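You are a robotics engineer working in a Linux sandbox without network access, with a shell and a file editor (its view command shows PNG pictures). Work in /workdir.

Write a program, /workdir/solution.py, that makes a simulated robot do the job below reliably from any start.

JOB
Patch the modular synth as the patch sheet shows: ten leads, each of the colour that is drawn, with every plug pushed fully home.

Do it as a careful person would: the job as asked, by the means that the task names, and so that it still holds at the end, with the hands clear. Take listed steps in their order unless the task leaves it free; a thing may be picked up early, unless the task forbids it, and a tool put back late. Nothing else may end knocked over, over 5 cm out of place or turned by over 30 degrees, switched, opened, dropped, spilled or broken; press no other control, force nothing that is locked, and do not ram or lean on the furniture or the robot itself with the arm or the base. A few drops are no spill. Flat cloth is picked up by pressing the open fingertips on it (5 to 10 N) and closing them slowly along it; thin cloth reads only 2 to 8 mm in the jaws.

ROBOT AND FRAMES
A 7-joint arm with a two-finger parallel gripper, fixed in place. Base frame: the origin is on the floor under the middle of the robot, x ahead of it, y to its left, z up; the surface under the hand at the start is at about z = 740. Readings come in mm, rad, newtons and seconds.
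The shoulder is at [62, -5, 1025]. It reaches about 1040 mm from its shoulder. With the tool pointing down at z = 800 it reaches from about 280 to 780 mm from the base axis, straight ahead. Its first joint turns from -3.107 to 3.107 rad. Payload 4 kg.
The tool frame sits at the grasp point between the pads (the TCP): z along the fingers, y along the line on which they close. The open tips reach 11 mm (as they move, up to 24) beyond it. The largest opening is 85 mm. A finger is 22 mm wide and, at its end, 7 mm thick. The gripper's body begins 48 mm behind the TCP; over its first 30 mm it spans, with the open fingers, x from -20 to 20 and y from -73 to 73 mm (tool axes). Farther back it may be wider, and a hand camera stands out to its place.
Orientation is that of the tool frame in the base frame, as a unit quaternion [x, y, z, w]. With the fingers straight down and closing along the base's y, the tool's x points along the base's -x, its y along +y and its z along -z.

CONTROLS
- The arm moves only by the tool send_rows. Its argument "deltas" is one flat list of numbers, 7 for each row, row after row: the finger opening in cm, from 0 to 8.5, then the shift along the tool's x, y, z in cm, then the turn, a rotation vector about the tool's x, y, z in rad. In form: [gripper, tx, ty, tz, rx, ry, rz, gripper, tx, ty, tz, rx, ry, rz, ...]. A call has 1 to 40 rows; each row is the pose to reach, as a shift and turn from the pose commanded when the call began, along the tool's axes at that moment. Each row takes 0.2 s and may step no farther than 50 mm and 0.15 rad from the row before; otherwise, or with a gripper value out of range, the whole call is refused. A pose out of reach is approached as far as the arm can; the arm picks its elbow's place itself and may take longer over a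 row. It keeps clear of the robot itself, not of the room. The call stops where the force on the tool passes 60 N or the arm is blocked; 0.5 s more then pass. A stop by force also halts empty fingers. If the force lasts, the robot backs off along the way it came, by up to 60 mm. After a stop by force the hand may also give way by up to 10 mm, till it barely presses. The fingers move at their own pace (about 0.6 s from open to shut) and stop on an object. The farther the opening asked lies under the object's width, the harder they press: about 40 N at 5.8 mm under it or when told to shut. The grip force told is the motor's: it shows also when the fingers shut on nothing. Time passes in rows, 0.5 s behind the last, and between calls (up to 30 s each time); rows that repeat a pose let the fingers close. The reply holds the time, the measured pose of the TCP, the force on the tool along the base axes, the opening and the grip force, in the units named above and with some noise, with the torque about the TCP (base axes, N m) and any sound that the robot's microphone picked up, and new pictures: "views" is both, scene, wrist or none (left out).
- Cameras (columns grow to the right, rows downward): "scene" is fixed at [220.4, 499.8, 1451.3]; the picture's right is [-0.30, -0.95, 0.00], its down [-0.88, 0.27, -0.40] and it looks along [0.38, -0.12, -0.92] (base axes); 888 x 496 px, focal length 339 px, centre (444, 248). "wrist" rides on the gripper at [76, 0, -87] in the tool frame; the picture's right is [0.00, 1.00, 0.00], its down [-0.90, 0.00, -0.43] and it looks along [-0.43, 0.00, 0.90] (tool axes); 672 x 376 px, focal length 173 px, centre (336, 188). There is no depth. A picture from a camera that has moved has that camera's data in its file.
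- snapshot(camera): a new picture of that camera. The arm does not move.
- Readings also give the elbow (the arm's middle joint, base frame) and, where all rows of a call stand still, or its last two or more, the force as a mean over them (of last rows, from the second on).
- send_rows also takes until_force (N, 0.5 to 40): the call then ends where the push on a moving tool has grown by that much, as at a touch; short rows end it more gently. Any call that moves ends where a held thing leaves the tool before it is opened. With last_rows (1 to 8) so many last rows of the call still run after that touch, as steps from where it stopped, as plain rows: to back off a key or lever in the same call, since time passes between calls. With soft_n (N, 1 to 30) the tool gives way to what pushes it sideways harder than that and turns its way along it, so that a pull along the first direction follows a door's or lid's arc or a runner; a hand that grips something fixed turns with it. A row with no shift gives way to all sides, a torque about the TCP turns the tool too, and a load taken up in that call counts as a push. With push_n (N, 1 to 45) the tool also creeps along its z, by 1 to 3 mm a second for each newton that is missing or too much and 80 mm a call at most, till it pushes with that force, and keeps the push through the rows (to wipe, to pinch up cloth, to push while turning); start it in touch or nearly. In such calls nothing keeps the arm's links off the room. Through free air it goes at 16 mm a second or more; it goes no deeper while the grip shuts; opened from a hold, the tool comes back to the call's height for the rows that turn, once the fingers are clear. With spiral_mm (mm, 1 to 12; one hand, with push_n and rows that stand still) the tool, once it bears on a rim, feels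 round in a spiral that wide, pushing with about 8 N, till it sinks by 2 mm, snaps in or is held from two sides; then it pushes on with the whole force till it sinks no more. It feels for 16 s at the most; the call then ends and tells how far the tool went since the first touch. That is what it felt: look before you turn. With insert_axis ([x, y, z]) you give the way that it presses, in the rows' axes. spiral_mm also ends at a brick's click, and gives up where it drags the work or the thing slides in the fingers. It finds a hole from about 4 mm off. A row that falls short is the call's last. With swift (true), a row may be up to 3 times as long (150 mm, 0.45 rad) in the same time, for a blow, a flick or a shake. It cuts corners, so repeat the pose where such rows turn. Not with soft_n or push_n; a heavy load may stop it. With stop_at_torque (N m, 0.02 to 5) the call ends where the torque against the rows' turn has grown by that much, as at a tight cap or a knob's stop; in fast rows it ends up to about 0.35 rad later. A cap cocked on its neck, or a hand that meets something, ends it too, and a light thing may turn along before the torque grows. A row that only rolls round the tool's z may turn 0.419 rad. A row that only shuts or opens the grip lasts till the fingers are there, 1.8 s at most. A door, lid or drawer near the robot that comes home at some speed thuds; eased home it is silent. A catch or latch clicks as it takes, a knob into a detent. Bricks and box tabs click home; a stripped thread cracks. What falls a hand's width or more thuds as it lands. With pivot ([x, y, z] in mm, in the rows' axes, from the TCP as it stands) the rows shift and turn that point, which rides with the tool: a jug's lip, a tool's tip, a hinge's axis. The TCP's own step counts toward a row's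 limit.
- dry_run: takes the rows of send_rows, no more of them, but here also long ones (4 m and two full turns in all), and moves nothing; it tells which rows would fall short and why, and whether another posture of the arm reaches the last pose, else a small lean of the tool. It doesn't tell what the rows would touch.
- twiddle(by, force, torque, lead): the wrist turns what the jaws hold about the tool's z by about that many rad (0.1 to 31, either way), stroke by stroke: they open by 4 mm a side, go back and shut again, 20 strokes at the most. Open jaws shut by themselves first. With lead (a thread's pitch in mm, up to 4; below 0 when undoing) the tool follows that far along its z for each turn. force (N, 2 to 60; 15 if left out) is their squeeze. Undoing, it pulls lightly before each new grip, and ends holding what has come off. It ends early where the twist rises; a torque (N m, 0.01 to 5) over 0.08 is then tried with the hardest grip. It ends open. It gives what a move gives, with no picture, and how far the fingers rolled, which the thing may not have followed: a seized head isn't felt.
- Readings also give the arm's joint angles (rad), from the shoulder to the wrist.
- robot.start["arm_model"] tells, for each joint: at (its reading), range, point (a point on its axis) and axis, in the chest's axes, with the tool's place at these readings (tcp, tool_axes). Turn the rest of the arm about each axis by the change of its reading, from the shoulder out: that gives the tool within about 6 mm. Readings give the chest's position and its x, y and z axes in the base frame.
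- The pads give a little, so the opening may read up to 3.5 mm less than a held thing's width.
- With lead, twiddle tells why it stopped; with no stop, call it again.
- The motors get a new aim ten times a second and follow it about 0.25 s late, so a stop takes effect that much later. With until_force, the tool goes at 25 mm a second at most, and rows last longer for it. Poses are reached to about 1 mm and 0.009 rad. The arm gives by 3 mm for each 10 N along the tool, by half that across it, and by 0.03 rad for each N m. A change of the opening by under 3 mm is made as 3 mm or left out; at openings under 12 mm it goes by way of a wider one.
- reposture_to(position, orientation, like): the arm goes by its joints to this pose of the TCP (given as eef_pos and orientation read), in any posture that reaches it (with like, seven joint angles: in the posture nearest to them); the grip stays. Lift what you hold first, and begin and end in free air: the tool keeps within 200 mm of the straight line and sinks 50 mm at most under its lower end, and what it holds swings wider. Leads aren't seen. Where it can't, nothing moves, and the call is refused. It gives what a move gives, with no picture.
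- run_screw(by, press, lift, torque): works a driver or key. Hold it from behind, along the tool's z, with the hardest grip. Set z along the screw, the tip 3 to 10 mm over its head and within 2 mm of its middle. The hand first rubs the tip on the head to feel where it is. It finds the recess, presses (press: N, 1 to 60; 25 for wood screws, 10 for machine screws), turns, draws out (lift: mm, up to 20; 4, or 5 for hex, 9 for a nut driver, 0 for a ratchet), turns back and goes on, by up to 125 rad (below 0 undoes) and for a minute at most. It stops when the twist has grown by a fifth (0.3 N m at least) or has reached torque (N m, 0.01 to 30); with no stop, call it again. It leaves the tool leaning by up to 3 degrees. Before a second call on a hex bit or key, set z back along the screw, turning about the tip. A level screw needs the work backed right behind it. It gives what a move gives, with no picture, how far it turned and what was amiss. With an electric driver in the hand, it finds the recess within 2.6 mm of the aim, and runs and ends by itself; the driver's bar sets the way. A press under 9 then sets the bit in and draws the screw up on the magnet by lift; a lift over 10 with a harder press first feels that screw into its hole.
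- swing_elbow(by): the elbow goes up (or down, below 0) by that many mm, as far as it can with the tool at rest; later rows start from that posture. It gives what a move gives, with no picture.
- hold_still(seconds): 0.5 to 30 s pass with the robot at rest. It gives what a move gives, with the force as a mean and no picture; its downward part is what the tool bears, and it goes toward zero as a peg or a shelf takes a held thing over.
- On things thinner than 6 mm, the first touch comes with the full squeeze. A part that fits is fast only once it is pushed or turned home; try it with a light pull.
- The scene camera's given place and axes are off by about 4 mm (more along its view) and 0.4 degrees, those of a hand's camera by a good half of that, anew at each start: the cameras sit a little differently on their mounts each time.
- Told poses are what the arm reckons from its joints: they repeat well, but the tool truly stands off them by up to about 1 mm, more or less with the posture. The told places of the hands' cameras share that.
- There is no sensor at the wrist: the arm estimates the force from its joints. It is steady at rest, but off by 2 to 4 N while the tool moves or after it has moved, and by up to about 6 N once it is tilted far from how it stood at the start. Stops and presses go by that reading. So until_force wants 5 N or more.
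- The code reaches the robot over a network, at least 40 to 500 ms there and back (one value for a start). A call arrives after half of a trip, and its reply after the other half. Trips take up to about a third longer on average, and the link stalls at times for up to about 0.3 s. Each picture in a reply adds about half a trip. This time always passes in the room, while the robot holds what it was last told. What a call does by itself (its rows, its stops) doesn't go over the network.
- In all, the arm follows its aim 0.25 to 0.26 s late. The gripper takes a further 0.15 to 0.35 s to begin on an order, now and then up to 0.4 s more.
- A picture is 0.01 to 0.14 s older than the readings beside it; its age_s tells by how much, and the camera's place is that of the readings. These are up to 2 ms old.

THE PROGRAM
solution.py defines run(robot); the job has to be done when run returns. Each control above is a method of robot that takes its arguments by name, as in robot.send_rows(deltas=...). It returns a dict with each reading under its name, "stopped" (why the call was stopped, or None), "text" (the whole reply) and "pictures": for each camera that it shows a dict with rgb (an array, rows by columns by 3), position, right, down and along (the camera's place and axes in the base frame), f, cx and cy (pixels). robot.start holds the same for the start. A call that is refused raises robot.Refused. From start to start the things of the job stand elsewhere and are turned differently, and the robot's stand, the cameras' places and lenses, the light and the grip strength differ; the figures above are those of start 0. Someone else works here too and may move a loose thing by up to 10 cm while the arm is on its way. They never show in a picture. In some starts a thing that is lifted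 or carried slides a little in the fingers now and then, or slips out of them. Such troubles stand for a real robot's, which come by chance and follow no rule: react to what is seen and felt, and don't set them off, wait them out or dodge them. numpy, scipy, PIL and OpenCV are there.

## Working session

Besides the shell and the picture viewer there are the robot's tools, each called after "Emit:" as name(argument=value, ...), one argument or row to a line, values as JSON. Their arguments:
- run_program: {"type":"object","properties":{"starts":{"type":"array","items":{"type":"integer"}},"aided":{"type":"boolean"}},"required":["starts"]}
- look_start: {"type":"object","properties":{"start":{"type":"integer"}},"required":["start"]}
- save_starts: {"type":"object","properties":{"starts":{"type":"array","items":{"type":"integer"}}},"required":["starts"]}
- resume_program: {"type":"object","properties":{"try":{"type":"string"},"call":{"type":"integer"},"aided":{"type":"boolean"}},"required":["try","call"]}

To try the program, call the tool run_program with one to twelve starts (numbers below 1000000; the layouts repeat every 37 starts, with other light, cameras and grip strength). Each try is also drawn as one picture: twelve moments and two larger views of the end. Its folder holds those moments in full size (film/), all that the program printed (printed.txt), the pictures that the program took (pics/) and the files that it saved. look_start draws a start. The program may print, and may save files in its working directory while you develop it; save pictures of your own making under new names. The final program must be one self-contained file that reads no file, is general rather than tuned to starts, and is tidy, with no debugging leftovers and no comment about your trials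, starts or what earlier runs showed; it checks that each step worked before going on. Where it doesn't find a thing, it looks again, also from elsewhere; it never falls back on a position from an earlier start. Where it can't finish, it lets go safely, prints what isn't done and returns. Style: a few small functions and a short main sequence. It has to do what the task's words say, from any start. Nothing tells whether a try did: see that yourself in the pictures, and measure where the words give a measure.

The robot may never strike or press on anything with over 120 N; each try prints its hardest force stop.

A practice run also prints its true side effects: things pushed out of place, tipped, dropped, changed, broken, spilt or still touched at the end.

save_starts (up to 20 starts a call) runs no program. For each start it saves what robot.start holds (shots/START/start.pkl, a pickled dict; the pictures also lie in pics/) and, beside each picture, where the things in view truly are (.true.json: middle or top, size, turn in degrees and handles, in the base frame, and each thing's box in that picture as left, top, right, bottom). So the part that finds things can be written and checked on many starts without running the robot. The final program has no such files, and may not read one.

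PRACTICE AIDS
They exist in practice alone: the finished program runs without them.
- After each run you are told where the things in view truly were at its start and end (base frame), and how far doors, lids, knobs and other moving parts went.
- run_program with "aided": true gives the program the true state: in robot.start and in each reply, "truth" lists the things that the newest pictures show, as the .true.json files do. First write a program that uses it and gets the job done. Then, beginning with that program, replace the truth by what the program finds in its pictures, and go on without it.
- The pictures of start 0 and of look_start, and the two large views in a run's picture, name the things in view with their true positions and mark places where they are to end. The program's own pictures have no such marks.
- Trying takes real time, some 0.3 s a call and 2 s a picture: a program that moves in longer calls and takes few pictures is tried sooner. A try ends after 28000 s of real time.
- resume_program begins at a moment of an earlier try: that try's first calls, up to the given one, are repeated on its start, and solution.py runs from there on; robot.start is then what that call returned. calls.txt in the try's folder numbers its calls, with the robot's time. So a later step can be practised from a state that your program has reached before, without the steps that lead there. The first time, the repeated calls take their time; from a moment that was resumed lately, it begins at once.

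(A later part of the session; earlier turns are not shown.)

```bash
cd /workdir; cat src/10_head.py src/20_geo.py src/30_arm.py src/40_synth.py
```

```text
"""Patch the modular synth: ten leads, each plug found by eye, picked up and pushed home.

Lengths are in mm and angles in rad. The work frame has its origin on the table under the middle
of the lower jack row, x towards the back, y to the left and z up. A hand pose is
(x, y, z, yaw, roll, tilt): at yaw 0 the hand camera is on the far side, and tilt swings the
fingertips towards the camera's side.
"""
import contextlib
import itertools

import cv2
import numpy as np
from scipy.optimize import least_squares
from scipy.spatial import KDTree
from scipy.spatial.transform import Rotation

deg = np.radians
UP = np.array([0.0, 0.0, 1.0])

# The synth: its panel slopes by 45 degrees and has two rows of twelve jacks.
TABLE_Z, JACK_Z, JACK_PITCH, ROW_PITCH = 740.0, 51.5, 30.0, 42.0
ACROSS = np.array([0.0, -1.0, 0.0])
SLOPE = np.array([1.0, 0.0, 1.0]) / np.sqrt(2)
NORMAL = np.array([-1.0, 0.0, 1.0]) / np.sqrt(2)
LOWER, UPPER = 0, 1
JACKS = [(row, column) for row in (LOWER, UPPER) for column in range(12)]
MODULE_TINTS = [(190, 194, 197), (226, 202, 135), (160, 195, 195), (226, 180, 150), (185, 205, 145), (200, 180, 200)]

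# The patch sheet leans behind the synth. Its drawing has a row of knobs and, so far below, the two rows of jacks.
SHEET_KNOBS, SHEET_SLOPE, DRAWN_PITCH, DRAWN_ROWS, PAPER_ROW = (255, 0, 289), np.array([0.5, 0.0, 0.866]), 32.8, (84, 38), 113
INKS = {"red": (190, 68, 65), "yellow": (205, 175, 50), "green": (62, 150, 85), "blue": (60, 98, 188), "white": (205, 205, 205)}
LEADS, PAPER, BARE_JACK = 10, (200, 200, 200), (62, 62, 62)

# A lead: its cord's length, and how far from a jack its other end can be carried, or lie without springing back.
LEAD_LENGTH, TAUT_SPAN, RESTING_SPAN = 306, 250, 215

# A plug, measured from the middle of its body: the pin's tip, the body's front and its profile.
TIP, HALF_BODY, PLUG_RADIUS = 26.5, 12.5, 5.5
PROFILE = [(10, 5.5), (5, 5.5), (0, 5.5), (-5, 5.5), (-10, 5.5), (-16, 3.8), (-20, 3.0), (-23, 2.2)]
LEAD_TINTS = {"red": (1.3, 0.58, 0.55), "yellow": (1.35, 1.12, 0.3), "green": (0.5, 1.05, 0.6), "blue": (0.46, 0.68, 1.27), "white": (1.4, 1.4, 1.4)}

# The hand as balls (x, y, z, radius) in the tool frame, its fingertips' corners, and its openings for a plug.
HAND_BALLS = np.array([(x, side * y, z, r) for side in (-1, 1) for x, y, z, r in [
    (-11, 14, 24, -2), (11, 14, 24, -2), (0, 6, 8, 11), (0, 9, -10, 13), (0, 26, -36, 20), (0, 42, -62, 27), (45, 22, -153, 30)]]
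    + [(83, 0, -101, 21), (-42, 0, -94, 24)] + [(0, 0, -z, 42 + z / 30) for z in range(100, 311, 42)], float)
FINGERTIPS = list(itertools.product((-11, 11), (0,), (24,)))
NARROW, OPEN, WIDE = 16.0, 22.0, 28.0
UPPER_ARM, FOREARM, WRIST = 421.0, 314.5, 310.0

# How far the hand leans back over a plug's cord as it takes it, in degrees; the least that clears the panel.
SLANTS, LEAST_SLANT = (48, 42, 36, 24, 12, 0, -12, -24), 34

# Where the hand looks from: places (x, y) at a height that clears all cords, and poses (x, y, z, yaw, tilt) in degrees.
LOOKOUTS, HIGH = [(-90, 250), (-190, 120), (-120, 0), (-190, -120), (-110, -260), (-70, -420)], 215
SPARE_LOOKOUTS = [(-110, 185), (-130, 60), (-130, -60), (-110, -190), (-100, -340)]
PANEL_LOOKOUTS = [(-80, -60, 160, 80, 5), (-40, -120, 160, 40, 30), (-10, 0, 150, 0, 30),
                  (-90, 0, 170, 0, 10), (-40, 120, 160, -40, 30), (-80, 60, 160, -80, 5)]
SHEET_LOOKOUTS = [[(98, 70, 305), (98, 0, 305), (98, -70, 305)], [(80, 40, 290), (80, -40, 290), (110, 0, 320)]]

# Lanes (y) for waiting leads, turns (roll, tilt) that free a caught hand, and the urge of each try at a jack (see grasps).
LANES = (-560, -520, -480, -440, -400, -360, -320)
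WRIGGLES = [(0, -15), (-30, 10), (30, 10), (0, 35), (0, 0)]
URGES = (5, 12, 24, 4, 24, 40, 4, 24, 40, 8, 24, 40, 4, 24, 8, 40)


# ---------------------------------------------------------------- geometry

def unit(v):
    return v / np.linalg.norm(v, axis=-1, keepdims=True)


def wrap(angle):
    return (angle + np.pi) % (2 * np.pi) - np.pi


def rigid(rotation, shift):
    T = np.zeros((*np.shape(shift)[:-1], 4, 4))
    T[..., :3, :3], T[..., :3, 3], T[..., 3, 3] = rotation, shift, 1
    return T


def upright(x, y, z, yaw):
    return rigid(Rotation.from_euler("z", yaw).as_matrix(), (x, y, z))


def apply(T, points):
    return np.asarray(points, float) @ T[:3, :3].T + T[:3, 3]


def matrix(pose):
    return rigid(Rotation.from_euler("ZXY", pose[..., 3:] * (1, 1, -1)).as_matrix() * [1, -1, -1], pose[..., :3])


def carried(poses, points):
    """Where points of the tool frame are at each of the poses."""
    frames = matrix(np.atleast_2d(poses))
    return frames[:, None, :3, 3] + np.asarray(points, float) @ frames[:, :3, :3].transpose(0, 2, 1)


def pose_deg(x, y, z, yaw=0, tilt=0):
    return np.array([x, y, z, deg(yaw), 0, deg(tilt)])


def pose_of(T, yaw_near=0.0):
    yaw, roll, tilt = Rotation.from_matrix(T[:3, :3] * [1, -1, -1]).as_euler("ZXY")
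    return np.r_[T[:3, 3], yaw_near + wrap(yaw - yaw_near), roll, -tilt]


def shifted(pose, by):
    return np.r_[pose[:3] + by, pose[3:]]


def between(poses, step=40.0, turn=0.13):
    """The poses on straight lines through the given ones, without the first."""
    out = []
    for a, b in zip(poses, poses[1:]):
        n = int(np.ceil(max(np.linalg.norm((b - a)[:3]) / step, np.abs(b - a)[3:].sum() / turn / 1.1, 1e-9)))
        out.extend(np.linspace(a, b, n + 1)[1:])
    return out


def obstacles(points):
    return KDTree(np.vstack([np.reshape(points, (-1, 3)), 1e4 * UP]))


def on_panel(across, up, out=0.0):
    across, up, out = (np.asarray(v, float)[..., None] for v in (across, up, out))
    return JACK_Z * UP + across * ACROSS + up * SLOPE + out * NORMAL


def jack_at(jack, out=0.0):
    return on_panel((jack[1] - 5.5) * JACK_PITCH, jack[0] * ROW_PITCH, out)


def synth_gap(points):
    """How far points are from the synth's case, roughly; negative inside."""
    x, y, z = np.moveaxis(points, -1, 0)
    return np.max([(points - JACK_Z * UP) @ NORMAL, np.abs(y) - 192, -21 - x, x - 115, z - 127], 0)


# ---------------------------------------------------------------- pictures

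class View:
    """A picture with its camera's place: told (base frame) and place (work frame, corrected)."""

    def __init__(self, picture):
        self.rgb = np.asarray(picture["rgb"])
        self.f, self.centre = picture["f"], np.array([picture["cx"], picture["cy"]]) - 0.5
        axes = np.column_stack([picture["right"], picture["down"], picture["along"]])
        self.told = self.place = rigid(axes, picture["position"])
        self.grey, self.paints = np.full(3, 120.0), {}

    def settle(self, work, mount):
        self.place = np.linalg.inv(work) @ self.told @ mount
        return self

    def pixels(self, points):
        seen = (points - self.place[:3, 3]) @ self.place[:3, :3]
        return seen[..., :2] / np.maximum(seen[..., 2:], 1e-3) * self.f + self.centre

    def past_fingers(self, pixels, room=0.0):
        u, v = np.moveaxis(pixels - self.centre, -1, 0)
        u, v = (np.abs(u) - room) / self.f, (v + room) / self.f
        return (v < 0.13) | (u > 0.25 + 1.6 * np.maximum(v - 0.25, 0))

    def shows(self, point, margin=20.0):
        """Whether the hand camera sees all around this point, past the fingers and the synth."""
        eye = self.place[:3, 3]
        if (point - eye) @ self.place[:3, 2] < 40 or synth_gap(np.linspace(eye, point, 30)[:-3]).min() < 0:
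            return False
        pixel, room = self.pixels(point), margin * self.f / np.linalg.norm(point - eye)
        return np.all((pixel > room) & (pixel < 2 * self.centre - room)) and self.past_fingers(pixel, room)

    def sample(self, image, points):
        """The image's values where these points are seen; zero outside the picture."""
        flat = np.clip(self.pixels(points), -9, 9999).reshape(-1, 2).astype(np.float32)
        padded = np.pad(flat, ((0, -len(flat) % 512), (0, 0))).reshape(-1, 512, 2)
        values = cv2.remap(image, padded, None, cv2.INTER_LINEAR).reshape(-1, *image.shape[2:])
        return values[:len(flat)].reshape(*points.shape[:-1], *image.shape[2:])

# ---------------------------------------------------------------- the arm

class Trouble(Exception):
    """A step that did not work out; the caller may try it in another way."""


class Joints:
    """The arm's kinematics, to foresee the postures that straight moves lead to."""

    def __init__(self, start):
        model, chest = start["arm_model"], np.array(start["chest position"])
        self.at, self.limits = np.array(model["at"]), np.array(model["range"]).T
        self.points, self.axes = np.array(model["point"]) + chest, np.array(model["axis"])
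        self.tool = rigid(np.array(model["tool_axes"]).T, model["tcp"] + chest)
        self.cross = np.cross(np.eye(3), self.axes[:, None])

    def forward(self, q):
        """For many postures at once: the tool's frame, and the joints' places and axes."""
        d = (q - self.at).T[..., None, None]
        R, t, points, axes = np.tile(np.eye(3), (len(q), 1, 1)), 0, [], []
        for angle, cross, point, axis in zip(d, self.cross, self.points, self.axes):
            points.append(R @ point + t)
            axes.append(R @ axis)
            R = R @ (np.eye(3) + np.sin(angle) * cross + (1 - np.cos(angle)) * (cross @ cross))
            t = points[-1] - R @ point
        return rigid(R, t) @ self.tool, np.stack(points, 1), np.stack(axes, 1)

    def towards(self, q, goals):
        """The postures after the least joint motion towards the goals, their joints' places and their misses."""
        for _ in range(3):
            T, points, axes = self.forward(q)
            error = np.hstack([(goals - T)[:, :3, 3] / 1000, 0.15 * np.cross(T[:, :3, :3], goals[:, :3, :3], axis=1).sum(2)])
            J = np.dstack([np.cross(axes, T[:, None, :3, 3] - points) / 1000, 0.3 * axes])
            q = np.clip(q + (J @ np.linalg.solve(J.transpose(0, 2, 1) @ J + 3e-4 * np.eye(6), error[..., None]))[..., 0], *self.limits)
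        return q, points, 1000 * np.linalg.norm(error, axis=1)


def elbow_aside(shoulder, elbow, wrist):
    """How far the elbow is out of the upright plane through shoulder and wrist."""
    return np.abs((unit(np.cross(wrist - shoulder, UP)) * (elbow - shoulder)).sum(-1))


class Arm:
    """Moves the hand through poses of the work frame, takes pictures and knows what is in its way."""

    def __init__(self, robot):
        self.robot, self.joints = robot, Joints(robot.start)
        self.work, self.mount, self.opening, self.grey = np.eye(4), np.eye(4), 85.0, None
        self.plugs = self.cords = obstacles([])
        self.sheet = np.array([*SHEET_KNOBS[:2], 0.0])
        self.sounds, self.shunned, self.held, self.wary, self.yaw = [], [], None, False, 0.0
        self.read(robot.start)
        self.aim = self.told

    def read(self, reply):
        self.reply, self.q = reply, np.array(reply["joint angles"])
        self.told = rigid(Rotation.from_quat(reply["orientation"]).as_matrix(), reply["eef_pos"])
        self.width = reply["grip_width"]
        self.sounds.append(str(reply.get("heard")))
        if reply.get("heard"): log("HEARD", reply["heard"])  #DEV

    def heard(self, word):
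        return sum(sound.count(word) for sound in self.sounds)

    @property
    def hand(self):
        return np.linalg.inv(self.work) @ self.told

    @property
    def shoulder(self):
        return apply(np.linalg.inv(self.work), self.joints.points[1])

    @property
    def rest(self):
        return pose_deg(*self.shoulder[:2] + (480, 0), 300, 0, 35)

    @property
    def lean(self):
        return elbow_aside(self.joints.points[1], np.array(self.reply["elbow"]), apply(self.told, (0, 0, -WRIST)))

    def bearing(self, place):
        return np.arctan2(*(place[:3] - self.shoulder)[1::-1])

    @property
    def pose(self):
        return pose_of(np.linalg.inv(self.work) @ self.aim, self.yaw)

    @property
    def force(self):
        return self.work[:3, :3].T @ self.reply.get("mean force", self.reply["ft_force"])

    def deltas(self, poses):
        rows, turn = [], np.zeros(3)
        for pose in poses:
            step = np.linalg.inv(self.aim) @ self.work @ matrix(pose)
            short = Rotation.from_matrix(step[:3, :3]).as_rotvec()
            turn = short - 2 * np.pi * unit(short) if short @ turn < -4 else short
            rows += [self.opening / 10, *step[:3, 3] / 10, *turn]
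        return [float(value) for value in rows]

    def reaches(self, poses):
        """Whether the arm can follow straight moves through the poses."""
        path = between([self.pose, *poses], 60.0, 0.25) or [self.pose]
        reply = self.robot.dry_run(deltas=self.deltas(path[::-1][::len(path) // 40 + 1][::-1]))
        if "would fall short" in reply: log("dry", reply["would fall short"].split("(", 1)[-1][:70], len(path), self.q)  #DEV
        return "would fall short" not in reply

    def rows(self, poses, look=False, **options):
        """One call through these poses. True if nothing stopped it."""
        self.read(self.robot.send_rows(deltas=self.deltas(poses), views="wrist" if look else "none", **options))
        short = self.reply["stopped"] or "out of reach" in self.reply["text"]
        self.aim, self.yaw = self.told if short else self.work @ matrix(poses[-1]), poses[-1][3]
        return not self.reply["stopped"]

    def recentre(self, allowed):
        """In free air, takes the hand's pose for the commanded one if they differ by more than so many mm."""
        if np.linalg.norm(apply(self.told - self.aim, np.outer((-1, 1), (50, 50, 0))), axis=1).max() > allowed:
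            if allowed > 2: log("recentre", (self.told - self.aim)[:3, 3])  #DEV
            self.aim = self.told

    def paced(self, poses, step):
        """Rows through the poses that turn no joint fast, since that would swing the elbow out."""
        rows, q = [self.pose], self.q[None]
        for pose in between([self.pose, *poses], step) or [self.pose]:
            before, q = q, self.joints.towards(q, self.work @ matrix(pose[None]))[0]
            rows.extend(np.linspace(rows[-1], pose, int(np.abs(q - before).max() / 0.18) + 2)[1:])
        return rows[1:]

    def cord_gaps(self, poses):
        """How far each ball of the hand is from the cords in the air, at each of the poses."""
        return self.cords.query(carried(poses, HAND_BALLS[:, :3]), distance_upper_bound=80)[0] - HAND_BALLS[:, 3]

    def go(self, *poses, opening=None, step=40.0, look=False):
        """Moves through the poses; with look, comes to rest and returns the hand camera's view.

        Where a cord could tug at the synth, the hand goes slowly and gives up at a light pull.
        """
        self.opening = opening or self.opening
        path = self.paced(poses, step)
        while path:
            self.raise_elbow(110)
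            rows, path = path[:12], path[12:]
            shoot = look and not path
            guard = poses and (self.wary or self.held and self.cords.n > 1 or self.cord_gaps(rows).min() < 15)
            free = self.rows(rows + rows[-1:] * 2 * shoot, shoot, **({"until_force": 9} if guard else {}))
            if not free or np.linalg.norm(self.hand[:3, 3] - rows[-1][:3]) > 30:
                log("short", str(self.reply["stopped"])[:50], self.pose, rows[-1], self.force)  #DEV
                self.wary = True
                raise Trouble("the hand was held up on its way")
            self.recentre(3.5)
        return self.view() if look else None

    def grip(self, opening):
        self.opening = opening
        self.rows([self.pose] * (1 if opening else 2))

    def view(self):
        view = View(self.reply["pictures"]["wrist"]).settle(self.work, self.mount)
        view.grey = self.grey
        return view

    def raise_elbow(self, allowed):
        if self.lean > allowed:
            log("swing", round(self.lean), self.q)  #DEV
            self.read(self.robot.swing_elbow(by=300))
            self.aim = self.told

    def unwind(self):
        """Goes by its joints to a pose in free air, with the elbow up and the wrist the usual way round."""
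        rest = self.work @ matrix(self.rest)
        like = [float(np.arctan2(rest[1, 3], rest[0, 3])), 0.1, 0, 2.1, 0, 0.25, 0]
        with contextlib.suppress(self.robot.Refused):
            self.read(self.robot.reposture_to(position=rest[:3, 3].tolist(), orientation=Rotation.from_matrix(rest[:3, :3]).as_quat().tolist(), like=like))
            self.aim, self.yaw = self.told, 0.0
        log("unwound", self.q, self.reply["stopped"], self.pose)  #DEV

# ---------------------------------------------------------------- finding the synth

def tones(rgb):
    """Brightness and two colour differences, as logarithms."""
    r, g, b = np.moveaxis(np.log(np.asarray(rgb, np.float32) + 12), -1, 0)
    return np.stack([0.12 * (r + g + b), r - g, b - g], -1)


def panel_pattern():
    """Points on the synth's front and the tones that they show, without their mean."""
    spots = [(60 * m - 150 + a, up, MODULE_TINTS[m]) for m in range(6) for a in (-20, 0, 20) for up in (-12, 24, 50)]
    spots += [(a, up, (45, 48, 42)) for a in range(-150, 151, 30) for up in (-30, 113)]
    spots += [(a, up, (115, 75, 45)) for a in (-186, 186) for up in (0, 40, 80)]
    across, up, colours = zip(*spots)
    pattern = tones(colours) - tones(colours).mean(0)
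    return on_panel(across, up), pattern / np.linalg.norm(pattern)


def spot_synth(views):
    """The work frame, to a few mm, at which the panel's pattern best fits the views, or None."""
    points, pattern = panel_pattern()
    images = [cv2.GaussianBlur(tones(view.settle(np.eye(4), np.eye(4)).rgb), (0, 0), 1.2) for view in views]

    def best_at(places, yaw):
        spread, score = apply(upright(0, 0, TABLE_Z, yaw), points) + np.pad(places, ((0, 0), (0, 1)))[:, None], 0
        for view, image in zip(views, images):
            seen = view.sample(image, spread)
            seen -= seen.mean(1, keepdims=True)
            score = score + np.maximum((seen * pattern).sum((1, 2)) / (np.linalg.norm(seen, axis=(1, 2)) + 0.2), 0) ** 2
        return score.max(), *places[score.argmax()], yaw

    grid = np.mgrid[-200:900:16, -800:900:16].reshape(2, -1).T
    grid = grid[np.hypot(*grid.T) < 900]
    rough = sorted(best_at(grid[grid @ [np.cos(yaw), np.sin(yaw)] > 350], yaw) for yaw in deg(np.arange(-90, 91, 5)))
    near = np.mgrid[-14:15:2, -14:15:2].reshape(2, -1).T
    score, x, y, yaw = max(best_at(near + (x, y), yaw + turn) for _, x, y, yaw in rough[-4:] for turn in deg(np.arange(-4, 5)))
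    return upright(x, y, TABLE_Z, yaw) if score > 0.4 else None


def align_jacks(views, jacks):
    """The small shift and turn of the work frame that lays the jack rows on dark spots."""
    shifts = np.mgrid[-28:28.1:1.5, -16:16.1:1.5, 0:1].reshape(3, -1).T
    greys = [np.log(view.rgb.astype(np.float32).mean(2) + 12) for view in views]
    spots = [np.clip(cv2.GaussianBlur(grey, (0, 0), 5) - cv2.GaussianBlur(grey, (0, 0), 1.5), 0, 0.5) for grey in greys]
    tried = []
    for yaw in deg(np.arange(-5, 5.1, 0.5)):
        points = apply(upright(0, 0, 0, yaw), [jack_at(jack) for jack in jacks]) + shifts[:, None]
        score = sum(np.sqrt(view.sample(image, points)).sum(1) for view, image in zip(views, spots))
        tried.append((score.max(), *shifts[score.argmax()], yaw))
    return upright(*max(tried)[1:])


def jack_marks(view, jacks, reach):
    """(jack, pixel) for the empty jacks that the view shows within reach of where they should be."""
    grid = np.arange(-reach - 7, reach + 7.01, 0.25)
    across, up = np.meshgrid(grid, grid)
    radius = np.hypot(*np.mgrid[-6:6.01:0.25, -6:6.01:0.25])
    hole, rim = ((radius < 2.2) / np.sum(radius < 2.2), (radius > 5) * (radius < 6) / np.sum((radius > 5) * (radius < 6)))
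    grey, marks = view.rgb.astype(np.float32).mean(2), []
    for jack in jacks:
        patch = view.sample(grey, jack_at(jack) + across[..., None] * ACROSS + up[..., None] * SLOPE)
        contrast = cv2.filter2D(patch, -1, rim - hole) * (np.hypot(across, up) <= reach)
        i, j = np.unravel_index(contrast.argmax(), patch.shape)
        spot = patch[i - 24:i + 25, j - 24:j + 25]
        if contrast[i, j] <= 0 or spot.shape != radius.shape:
            continue
        around, darkest = spot[rim > 0], spot[hole > 0].min()
        if around.min() < 0.78 * around.mean() or darkest > 0.8 * around.mean() or around.mean() < 0.6 * np.percentile(grey, 90):
            continue
        weight = np.maximum(darkest + 0.4 * (around.mean() - darkest) - spot, 0) * (radius < 4)
        a, b = ((weight * g[i - 24:i + 25, j - 24:j + 25]).sum() / weight.sum() for g in (across, up))
        marks.append((jack, view.pixels(jack_at(jack) + a * ACROSS + b * SLOPE)))
    return marks


def fit_synth(views, jacks, start, mount, slack):
    """The work frame and the hand camera's mount that fit the empty jacks seen, or None."""
    def frames(x):
        return start @ upright(*x[:4]), mount @ rigid(Rotation.from_rotvec(x[7:]).as_matrix(), x[4:7])

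    def misses(x):
        off = [view.settle(*frames(x)).pixels(points) - pixels for view, points, pixels in seen]
        return np.r_[np.concatenate(off).ravel(), np.r_[x[2] / 0.7, x[4:7] / 2, x[7:] / 0.004] / slack]

    x = np.zeros(10)
    for reach in (6.0, 3.0, 1.5):
        found = [(view, jack_marks(view.settle(*frames(x)), jacks, reach)) for view in views]
        seen = [(view, np.array([jack_at(j) for j, _ in marks]), np.array([p for _, p in marks])) for view, marks in found if marks]
        if sum(len(points) for _, points, _ in seen) < 6:
            return None
        fit = least_squares(misses, x, loss="soft_l1", f_scale=0.3)
        x = fit.x
    log("fit", x.round(3)[:4 if slack < 1 else 10] * ([1, 1, 1, 165] if slack < 1 else 1), len(fit.fun) // 2 - 3, np.median(np.abs(fit.fun[:-7])).round(2))  #DEV
    return frames(x) if np.median(np.abs(fit.fun[:-7])) < 0.5 else None
```

```bash
cd /workdir; cat src/70_moves.py src/80_job.py
```

```text
# ---------------------------------------------------------------- handling a plug

def travel(arm, pose, **options):
    """Goes to a pose by a way that is clear; None if there is none."""
    path = first_in_reach(arm, routes(arm, pose))
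    return path and (arm.go(*path, **options) or path)


def look_from(arm, poses):
    """The views from those of the poses that the arm can get to; it gives up only where a cord may have caught it."""
    views = []
    for pose in poses:
        try:
            views.append(travel(arm, pose, look=True))
        except Trouble:
            if arm.cords.n > 1:
                raise
    return [view for view in views if view]


def straighten(arm):
    """Undoes a swung-out elbow or a wound-up arm, which would cramp the next moves."""
    arm.opening = OPEN
    arm.raise_elbow(60)
    if (abs(arm.q[4]) > 2 or abs(arm.q[2]) > 1.2 or arm.q[5] < 0) and travel(arm, arm.rest):
        arm.unwind()


def first_sight(arm):
    """The work frame, roughly, from both cameras; the hand is swung about if they do not show the synth."""
    for turn in (0.4, -0.8, 0.4, 0.0):
        work = spot_synth([View(arm.robot.snapshot(camera=camera)["pictures"][camera]) for camera in ("scene", "wrist")])
        if work is not None:
            return work
        with contextlib.suppress(Trouble):
            arm.go(pose_of(upright(0, 0, 0, turn) @ matrix(arm.pose), arm.pose[3]))
    raise Trouble("the synth is not seen")


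def locate_synth(arm):
    """Sets the work frame, the camera's mount and the table's colour."""
    for _ in range(3):
        arm.work, arm.yaw, arm.opening = first_sight(arm), arm.q[6], OPEN
        arm.unwind()
        views = look_from(arm, [pose_deg(*pose) for pose in PANEL_LOOKOUTS])
        frames = len(views) > 3 and fit_synth(views, JACKS, arm.work @ align_jacks(views, JACKS), arm.mount, 1.0)
        if frames:
            arm.work, arm.mount = frames
            table, view = np.mgrid[-200:-40:5, -200:200:5, 0:1].reshape(3, -1).T, views[len(views) // 2].settle(*frames)
            arm.grey = np.median(view.sample(view.rgb, table), 0)
            return
    raise Trouble("the jacks were not found")


def read_patch(arm):
    """Looks at the patch sheet, notes where it stands and returns the leads that it shows."""
    for places in SHEET_LOOKOUTS:
        views = look_from(arm, [pose_deg(*place, 0, 34) for place in places])
        if views:
            arm.sheet = find_sheet(views)
            patch = read_sheet(views, arm.sheet)
            if patch:
                return patch
    raise Trouble("the patch sheet could not be read")


def check_hold(arm, colour):
    """Looks at the held plug and notes how it really sits in the fingers. Tells whether it is seen."""
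    view, hand, aside = arm.go(look=True), arm.hand, np.array([0, 1, 0])
    middle, axis = arm.held[0] * (1, 0, 1), unit(arm.held[1] * (1, 0, 1))

    def moved(x):
        return middle + x[..., :1] * axis + x[..., 1:2] * aside, unit(axis + x[..., 2:] * aside)

    def score(x):
        middles, axes = moved(x)
        return likeness(view, colour, apply(hand, middles), axes @ hand[:3, :3].T) - 10 * x[:, 2] ** 2 - 0.0003 * x[:, 0] ** 2

    x, fit = climb(score, np.outer(np.arange(-22, 15), (1, 0, 0)), np.array([1.5, 0.8, 0.03]))
    log("held", x, round(fit, 2), arm.width)  #DEV
    if fit > 0.35:
        arm.held = moved(x)
    return fit > 0.35


def fit_for_jack(arm):
    """Whether the plug is held by its body and at a slant, with its front standing out of the fingers."""
    middle, axis = arm.held
    return arm.width >= 10 and axis[0] > 0 and axis[2] > np.sin(deg(LEAST_SLANT)) and middle[2] < 30 and ((11, 0, 24) - middle) @ axis < HALF_BODY + 1


def close_on(arm, plug):
    """Shuts the fingers on a plug and notes its middle and axis in the tool frame."""
    arm.grip(0)
    if not 1.2 < arm.width < 12.2:
        raise Trouble(f"the fingers closed to {arm.width} mm, not on one plug")
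    to_tool = np.linalg.inv(arm.hand)
    arm.held = apply(to_tool, plug[:3]) * (1, 0, 1), unit(to_tool[:3, :3] @ heading(*plug[3:5]) * (1, 0, 1))


def lower_to(arm, pose):
    """Comes down gently, and tells how far above the pose something under the hand has ended it."""
    arm.rows(between([arm.pose, pose], 2.5), until_force=6)
    log("lowered", bool(arm.reply["stopped"]), (arm.hand - matrix(pose))[:3, 3], arm.force)  #DEV
    return arm.hand[2, 3] - pose[2]


def look_closely(arm, colour, plug, path):
    """Goes along the path to just over a plug and finds it again in views from above and both sides."""
    def harmless(pose):
        return (is_free(arm, pose) and cramp(arm, pose) < cramp(arm, path[-1]) + 3
                and brushing(arm, pose) < brushing(arm, path[-1]) + 4 and arm.reaches([pose]))

    views = [arm.go(*path, opening=OPEN, look=True)]
    for side in (1, -1):
        poses = (orbit(path[-1], plug, side * angle) for angle in (0.4, 0.22))
        views += [arm.go(pose, look=True) for pose in itertools.islice(filter(harmless, poses), 1)]
    arm.go(path[-1])
    if not plug[5]:
        return refit_stretch(views, colour, plug), views
    found = find_plugs(views, colour, plug, 30) + [fit_plug(views, colour, plug[:3], views[0].place[:3, 3])]
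    found = [other for other in found if other[5] > min(0.42, 0.9 * plug[5])]
    log("close", plug, len(views), *found)  #DEV
    if not found:
        raise Trouble("the plug is not where it was")
    plug = min(found, key=lambda other: np.linalg.norm(other[:3] - plug[:3]))
    if plug[2] < resting_height(plug[4]) + 9 - 2 * len(views):
        plug[4] *= min(abs(plug[4]) / 0.2, 1) * (len(views) > 1)
        plug[2] = resting_height(plug[4])
    return plug, views


def take(arm, plug, views, urge, tether):
    """Takes a plug that has been seen from close by, and leaves by the way that the hand came."""
    (_, opening), path = plan_grasp(arm, [plug], views, urge, tether)
    log("grasp", np.degrees([wrap(path[-1][3] - plug[3]), path[-1][5] + plug[4]]), round(brushing(arm, path[-3:])), round(10 * crowding(views, path[-1], opening)), "SLIDE" * int(path[-3][2] < path[-2][2] + 1))  #DEV
    arm.go(*path[:-1], opening=opening)
    try:
        if lower_to(arm, path[-1]) > 6:
            raise Trouble("something is under the fingers")
        close_on(arm, plug)
    except Trouble:
        arm.grip(opening)
        raise
    finally:
        arm.go(path[-2], path[-3])


def pick(arm, colour, plugs, views, urge=0, tether=None):
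    """Takes the handiest of the plugs and returns it; a place where that fails is shunned afterwards."""
    (plug, _), path = plan_grasp(arm, plugs, views, min(urge, 8) if tether is not None else urge)
    try:
        plug, views = look_closely(arm, colour, plug, path[:-2])
        take(arm, plug, views, urge, tether)
    except Trouble:
        arm.shunned.append(plug[:3])
        raise
    return plug


def peel(arm):
    """Lifts the held lead off those that lie under it, so that it will not plough through them."""
    for x, y in ((-110, 0), (-150, 0), (-170, 80)):
        path = first_in_reach(arm, rank(arm, [[np.r_[x, arm.pose[1] + y, 280, arm.pose[3:] * (1, 1, tilt)]] for tilt in (1, 0.6, 0.2)]))
        log("peel", path)  #DEV
        if path:
            return arm.go(*path)


def put_down(arm, path):
    """Lays the held plug on the table at the end of the path and backs off."""
    arm.go(*path[:-1], step=35)
    lower_to(arm, path[-1])
    arm.grip(OPEN)
    arm.held = None
    arm.go(shifted(arm.pose, 14 * UP), shifted(arm.pose, 28 * UP - 30 * matrix(arm.pose)[:3, 2]))


def tip_offset(arm, grip, jack):
    """Where the held plug's tip is from the jack, along the grip's axes."""
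    return grip_axes(grip) @ (apply(arm.hand, grip[1]) - jack_at(jack))


def feel_for_jack(arm, grip, jack):
    """Pokes straight at the panel, in a widening pattern, till the pin sinks in. Returns the aim."""
    pattern = [(1.45 * i, 1.7 * (j + i % 2 / 2) - 0.4) for i in range(-3, 4) for j in range(-5, 6)]
    blocked, touches = 0, []
    for aside in sorted(pattern, key=lambda p: np.hypot(1.4 * p[0], p[1] + 0.41))[:31]:
        drawn = shifted(arm.pose, max(tip_offset(arm, grip, jack)[2] + 3, 5 * bool(blocked), 0) * NORMAL)
        if arm.rows(between([arm.pose, drawn, seat(grip, jack, 4, aside)], 8.0), until_force=9):
            arm.recentre(1.2)
            arm.rows([seat(grip, jack, out, aside) for out in np.arange(2.6, -8.3, -1.2)], until_force=9)
        depth = tip_offset(arm, grip, jack)[2]
        log("poke", np.round(aside, 1), tip_offset(arm, grip, jack), round(arm.force @ NORMAL, 1), arm.reply["stopped"] is not None, arm.width)  #DEV
        sunk = not arm.reply["stopped"] or touches and depth > touches[-1] + 2.5
        if arm.heard("snap") or sunk and depth > 3.3 and arm.width >= 9:
            return aside
        blocked += depth < -3
        touches += [depth] * int(depth >= -3)
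        if arm.width < 9 or blocked > 3 or len(touches) > 3 and min(touches[-3:]) > touches[0] + 1.6:
            raise Trouble("the plug slipped or is held up")
    raise Trouble("the pin did not find the jack")


def push(arm, grip, jack, aside, force):
    """Pushes the plug in, unless it has snapped home already, eases off and opens the fingers a little."""
    before = tip_offset(arm, grip, jack)
    if not arm.heard("snap"):
        arm.rows([seat(grip, jack, -depth, aside) for depth in np.arange(before[2] + 1.5, 17 + 0.45 * force, 1.2)], until_force=force)
    log("push", tip_offset(arm, grip, jack), round(arm.force @ NORMAL, 1), arm.reply.get("heard"), arm.width)  #DEV
    across, up, depth = tip_offset(arm, grip, jack)
    if not arm.heard("snap") and (depth < 5 or np.hypot(across - before[0], up - before[1]) > 3.3):
        raise Trouble("the pin is not in the jack")
    arm.rows([seat(grip, jack, -depth, (across, up))])
    arm.grip(17)
    arm.recentre(1.2)


def push_home(arm, grip, jack, aside):
    """Pushes the plug till it snaps home, with a fresh grip whenever it sticks."""
    for force in (18, 22, 28, 32, 32):
        push(arm, grip, jack, aside, force)
        if arm.heard("snap"):
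            return
        grip, aside = (grip[0], grip[1] * (1, 0, 1)), (0, 0)
        arm.rows([seat(grip, jack, -9)])
        arm.grip(0)
        if arm.width < 9:
            break
    raise Trouble("the plug did not snap in")


def draw_off(arm):
    """Takes the open fingers off a plug in its jack, and warily up out of the cords' reach."""
    clear = shifted(arm.pose, 16 * NORMAL - 24 * matrix(arm.pose)[:3, 2])
    arm.held, arm.wary = None, True
    arm.go(clear, pose_deg(clear[0] - 20, clear[1], HIGH + 45, 0, 15))
    arm.wary = False


def wriggle(arm, roll, tilt):
    """Gives slack to a cord that has caught the empty hand, narrows and turns the hand, and draws it back."""
    slack = np.r_[arm.pose[:3] - 20 * UP, 0.7 * arm.pose[3] - 0.4, deg(roll), deg(tilt)]
    with contextlib.suppress(Trouble):
        if is_free(arm, slack):
            arm.go(slack, opening=10)
        arm.go(shifted(arm.pose, 30 * UP - 60 * matrix(arm.pose)[:3, 2]))


# ---------------------------------------------------------------- the job

def lies_aside(plug):
    """Whether a plug's lead is in the lanes or beside the synth on the right, where it is in no other's way."""
    return plug[1] < (-190 if plug[0] > 80 * np.cos(plug[3]) else -345)


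class Job:
    """What is known of the patch and its leads: the jacks filled, and the latest views of the table."""

    def __init__(self, arm, patch):
        self.arm, self.patch, self.lanes, self.dice = arm, patch, list(LANES), np.random.default_rng(0)
        self.colours = {jack: colour for colour, lower, upper in patch for jack in ((LOWER, lower), (UPPER, upper))}
        self.mates = {jack: mate for _, lower, upper in patch for jack, mate in itertools.permutations([(LOWER, lower), (UPPER, upper)])}
        self.filled, self.views, self.cords, self.buried, self.tether = set(), [], {}, {}, None

    def look_round(self, places):
        arm = self.arm
        for roll, tilt in WRIGGLES:
            with contextlib.suppress(Trouble):
                straighten(arm)
                route = sorted(places, key=lambda place: place[1], reverse=bool(arm.pose[1] > -90))
                self.views = look_from(arm, [pose_deg(x, y, HIGH, 0, 8) for x, y in route])
                if self.views:
                    arm.wary = False
                    return
            log("WRIGGLE")  #DEV
            wriggle(arm, roll, tilt)
        raise Trouble("the hand does not come free to survey the table")

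    def follow_synth(self):
        """Moves the work frame along if the synth has been shifted."""
        arm, empty = self.arm, sorted(set(JACKS) - self.filled)
        frames = fit_synth(self.views, empty, arm.work, arm.mount, 0.01)
        rough = None if frames else spot_synth(self.views)
        if rough is not None:
            log("RELOCATE")  #DEV
            rough = rough @ align_jacks([view.settle(rough, arm.mount) for view in self.views], empty)
            frames = fit_synth(self.views, empty, rough, arm.mount, 0.01)
        ends = np.outer((-1, 1), 165 * ACROSS)
        if frames and np.abs(apply(frames[0], ends) - apply(arm.work, ends)).max() > 1.5:
            log("SHIFTED", (apply(frames[0], ends) - apply(arm.work, ends)).ravel())  #DEV
            arm.work = frames[0]
        self.views = [view.settle(arm.work, arm.mount) for view in self.views]

    def survey(self, spare=()):
        """Looks along the whole table, checks that the plugs are still in their jacks and maps the cords in the air."""
        arm = self.arm
        self.look_round([*LOOKOUTS, *spare])
        self.follow_synth()
        doubts = sorted(((emptiness(self.views, jack, self.colours[jack]), jack) for jack in self.filled), reverse=True)
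        if doubts and (doubts[0][0] > 0.3 or arm.heard("pop")): log("EMPTY", [(round(d, 2), j) for d, j in doubts[:3]])  #DEV
        self.filled -= {jack for k, (doubt, jack) in enumerate(doubts) if doubt > (0 if k < arm.heard("pop") else 0.85)}
        arm.sounds.clear()
        lengths = {jack: LEAD_LENGTH // (1 + (self.mates[jack] in self.filled)) for jack in self.filled}
        self.cords = {jack: trace_cord(self.views, self.colours[jack], jack_at(jack, (24, 30)), lengths[jack]) for jack in lengths}
        arm.cords = obstacles([point for cord in self.cords.values() for point in cord])
        arm.plugs = obstacles([jack_at(jack, out) for jack in self.filled for out in (8, 22)])
        keep(self)  #DEV

    def loose(self, colour):
        """The best candidates for the plugs of a colour that are in no jack."""
        plugs = [plug for plug in find_plugs(self.views, colour) if plug[1] < 380 and -300 < plug[0] < 170]
        log("loose", colour, *[p[[0, 1, 2, 3, 5]].round(2) for p in plugs])  #DEV
        count = sum(self.colours[jack] == colour for jack in self.colours if jack not in self.filled)
        return [plug for plug in plugs[:count] if plug[5] > 0.55 * plugs[0][5]]

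    def other_end(self, mate):
        """Where the lead from a filled jack can be taken: its loose plug, or else the last part of its cord.

        A cord that comes back to its jack may have been traced either way round.
        """
        def failures(cord):
            return sum(np.linalg.norm(cord[-20:] - place, axis=1).min() < 15 for place in self.arm.shunned)

        own, colour = self.cords[mate], self.colours[mate]
        self.arm.cords = obstacles([point for cord in self.cords.values() for point in (cord[:-22] if cord is own else cord)])
        ways = [own, own[::-1]] if np.linalg.norm(own[-1] - own[0]) < 45 else [own]
        log("end", own[-1])  #DEV
        return plug_of(self.views, colour, own, self.loose(colour)) + stretches(min(ways, key=failures))

    def handles(self, colour, plugs, tries):
        """Where a loose lead can be taken: at the plugs and, after some tries, by the cord behind the leftmost two."""
        leftmost = sorted(plugs, key=lambda plug: plug[1])[-2:] if tries > 1 else []
        return plugs + [place for plug in leftmost for place in stretches(cord_of(self.views, colour, plug, 150)[::-1])]

    def uppermost(self, colour, tries):
        """The loose plugs of a colour, at first without those of a lead that was parked under others."""
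        plugs = self.loose(colour)
        for place in self.buried.get(colour, []) if len(plugs) > 2 and tries < 4 else []:
            gaps = [np.linalg.norm(plug[:3] - place[:3]) for plug in plugs]
            plugs = [plug for plug, gap in zip(plugs, gaps) if gap > min(*gaps, 30)]
        return plugs

    def park(self, colour, plugs, tries):
        """Carries a lead to a free lane on the right."""
        arm = self.arm
        self.buried[colour] = [plug for plug in self.loose(colour) if lies_aside(plug)]
        pick(arm, colour, self.handles(colour, plugs, tries), self.views)
        for lane in self.lanes:
            path = plan_ferry(arm, arm.held, lane)
            if path:
                log("lane", lane)  #DEV
                put_down(arm, path)
                return self.lanes.remove(lane)
        raise Trouble("no way to a lane")

    def plug_in(self, jack, tries):
        """Puts a plug into the jack, or lays it down so that it can be taken as the jack needs it."""
        arm, colour, mate = self.arm, self.colours[jack], self.mates[jack]
        if mate in self.filled:
            plugs, self.tether = self.other_end(mate), np.r_[jack_at(mate, 30), TAUT_SPAN]
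            plug = pick(arm, colour, plugs, self.views, URGES[tries] + 12, self.tether)
            self.tether[3] -= 70 * (not plug[5])
        else:
            plugs, self.tether = self.handles(colour, self.uppermost(colour, tries), tries), None
            plug = pick(arm, colour, plugs, self.views, URGES[tries])
            if plug[1] < LANES[-1]:
                peel(arm)
        if not (fit_for_jack(arm) and check_hold(arm, colour) and fit_for_jack(arm)):
            log("regrasp", arm.held[0], arm.width)  #DEV
            twins = [unit((other - plug)[:2]) for other in plugs if other[5] and 10 < np.linalg.norm((other - plug)[:2]) < 80]
            return put_down(arm, plan_laying(arm, self.views, self.tether, twins))
        turn, path = plan_carry(arm, arm.held, jack, self.tether)
        arm.go(*path, step=30)
        grip = turn, tip_of(arm.held)
        push_home(arm, grip, jack, feel_for_jack(arm, grip, jack))
        self.filled.add(jack)
        draw_off(arm)

    def let_go(self):
        """Gets the hand empty after a step that went wrong."""
        arm = self.arm
        with contextlib.suppress(Trouble):
            if arm.held and arm.pose[2] > 50 and synth_gap(apply(arm.hand, (0, 0, 20))) < 40:
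                arm.go(shifted(arm.pose, 30 * NORMAL))
            if arm.held and arm.width > (8 if arm.wary else 1.2):
                put_down(arm, plan_laying(arm, self.views, self.tether))
        arm.grip(OPEN)
        arm.held = None

    def attempt(self, step, *arguments):
        """Tries a step, and then looks at what has come of it: after a setback, also from fresh places."""
        log("STEP", *((self.colours[arguments[0]], arguments[0]) if step == self.plug_in else (arguments[0], (2, len(self.lanes)))), self.arm.q); checkpoint(self)  #DEV
        try:
            step(*arguments)
        except Trouble:
            log("TROUBLE", __import__("sys").exc_info()[1])  #DEV
            self.let_go()
            self.survey(SPARE_LOOKOUTS + self.dice.uniform(-45, 45, np.shape(SPARE_LOOKOUTS)))
        else:
            self.survey()

    def clear_the_way(self):
        """Parks the leads that are in the way of the first three: the last needed first, so that it lies lowest."""
        for k in range(LEADS - 1, 2, -1):
            colour, free = self.patch[k][0], len(self.lanes)
            staying = 2 * sum(other == colour for other, _, _ in self.patch[:k])
            for tries in range(4):
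                plugs = sorted((plug for plug in self.loose(colour) if not lies_aside(plug)), key=lambda plug: plug[1])[staying:]
                if plugs:
                    self.attempt(self.park, colour, plugs, tries)
                if not plugs or len(self.lanes) < free:
                    break

    def missing(self):
        """The jacks still to fill, lead by lead from the left; an upper jack waits for the lead in the jack below it."""
        turns = {jack: (max(jack[1], self.mates[jack][1] if jack[0] == UPPER else 0), jack[0], jack[1]) for jack in self.colours}
        return sorted(set(turns) - self.filled, key=turns.get)

    def fill_jacks(self):
        tries = dict.fromkeys(self.colours, 0)
        while self.missing():
            jack = self.missing()[0]
            if tries[jack] == len(URGES):
                raise Trouble("too many tries at one jack")
            self.attempt(self.plug_in, jack, tries[jack])
            tries[jack] += 1


def run(robot):
    arm, job = Arm(robot), None
    try:
        if _RES: job = Job(arm, PATCH); resumed(job); return job.fill_jacks()  #DEV
        locate_synth(arm)
        job = Job(arm, read_patch(arm))
        if job.patch != PATCH: log("TROUBLE", "WRONG PATCH", job.patch)  #DEV
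        job.survey()
        job.clear_the_way()
        job.fill_jacks()
        log("DONE")  #DEV
    except (Trouble, robot.Refused) as trouble:
        log("TROUBLE", "final", trouble)  #DEV
        if job:
            job.let_go()
        print(f"Not done ({trouble}); jacks (row, column) still empty: {job.missing() if job else 'all'}")
PATCH = [("yellow", 2, 0), ("white", 3, 1), ("blue", 4, 2), ("blue", 5, 9), ("yellow", 6, 3), ("white", 7, 5), ("red", 8, 4), ("green", 9, 6), ("red", 10, 8), ("green", 11, 7)]  #DEV
```

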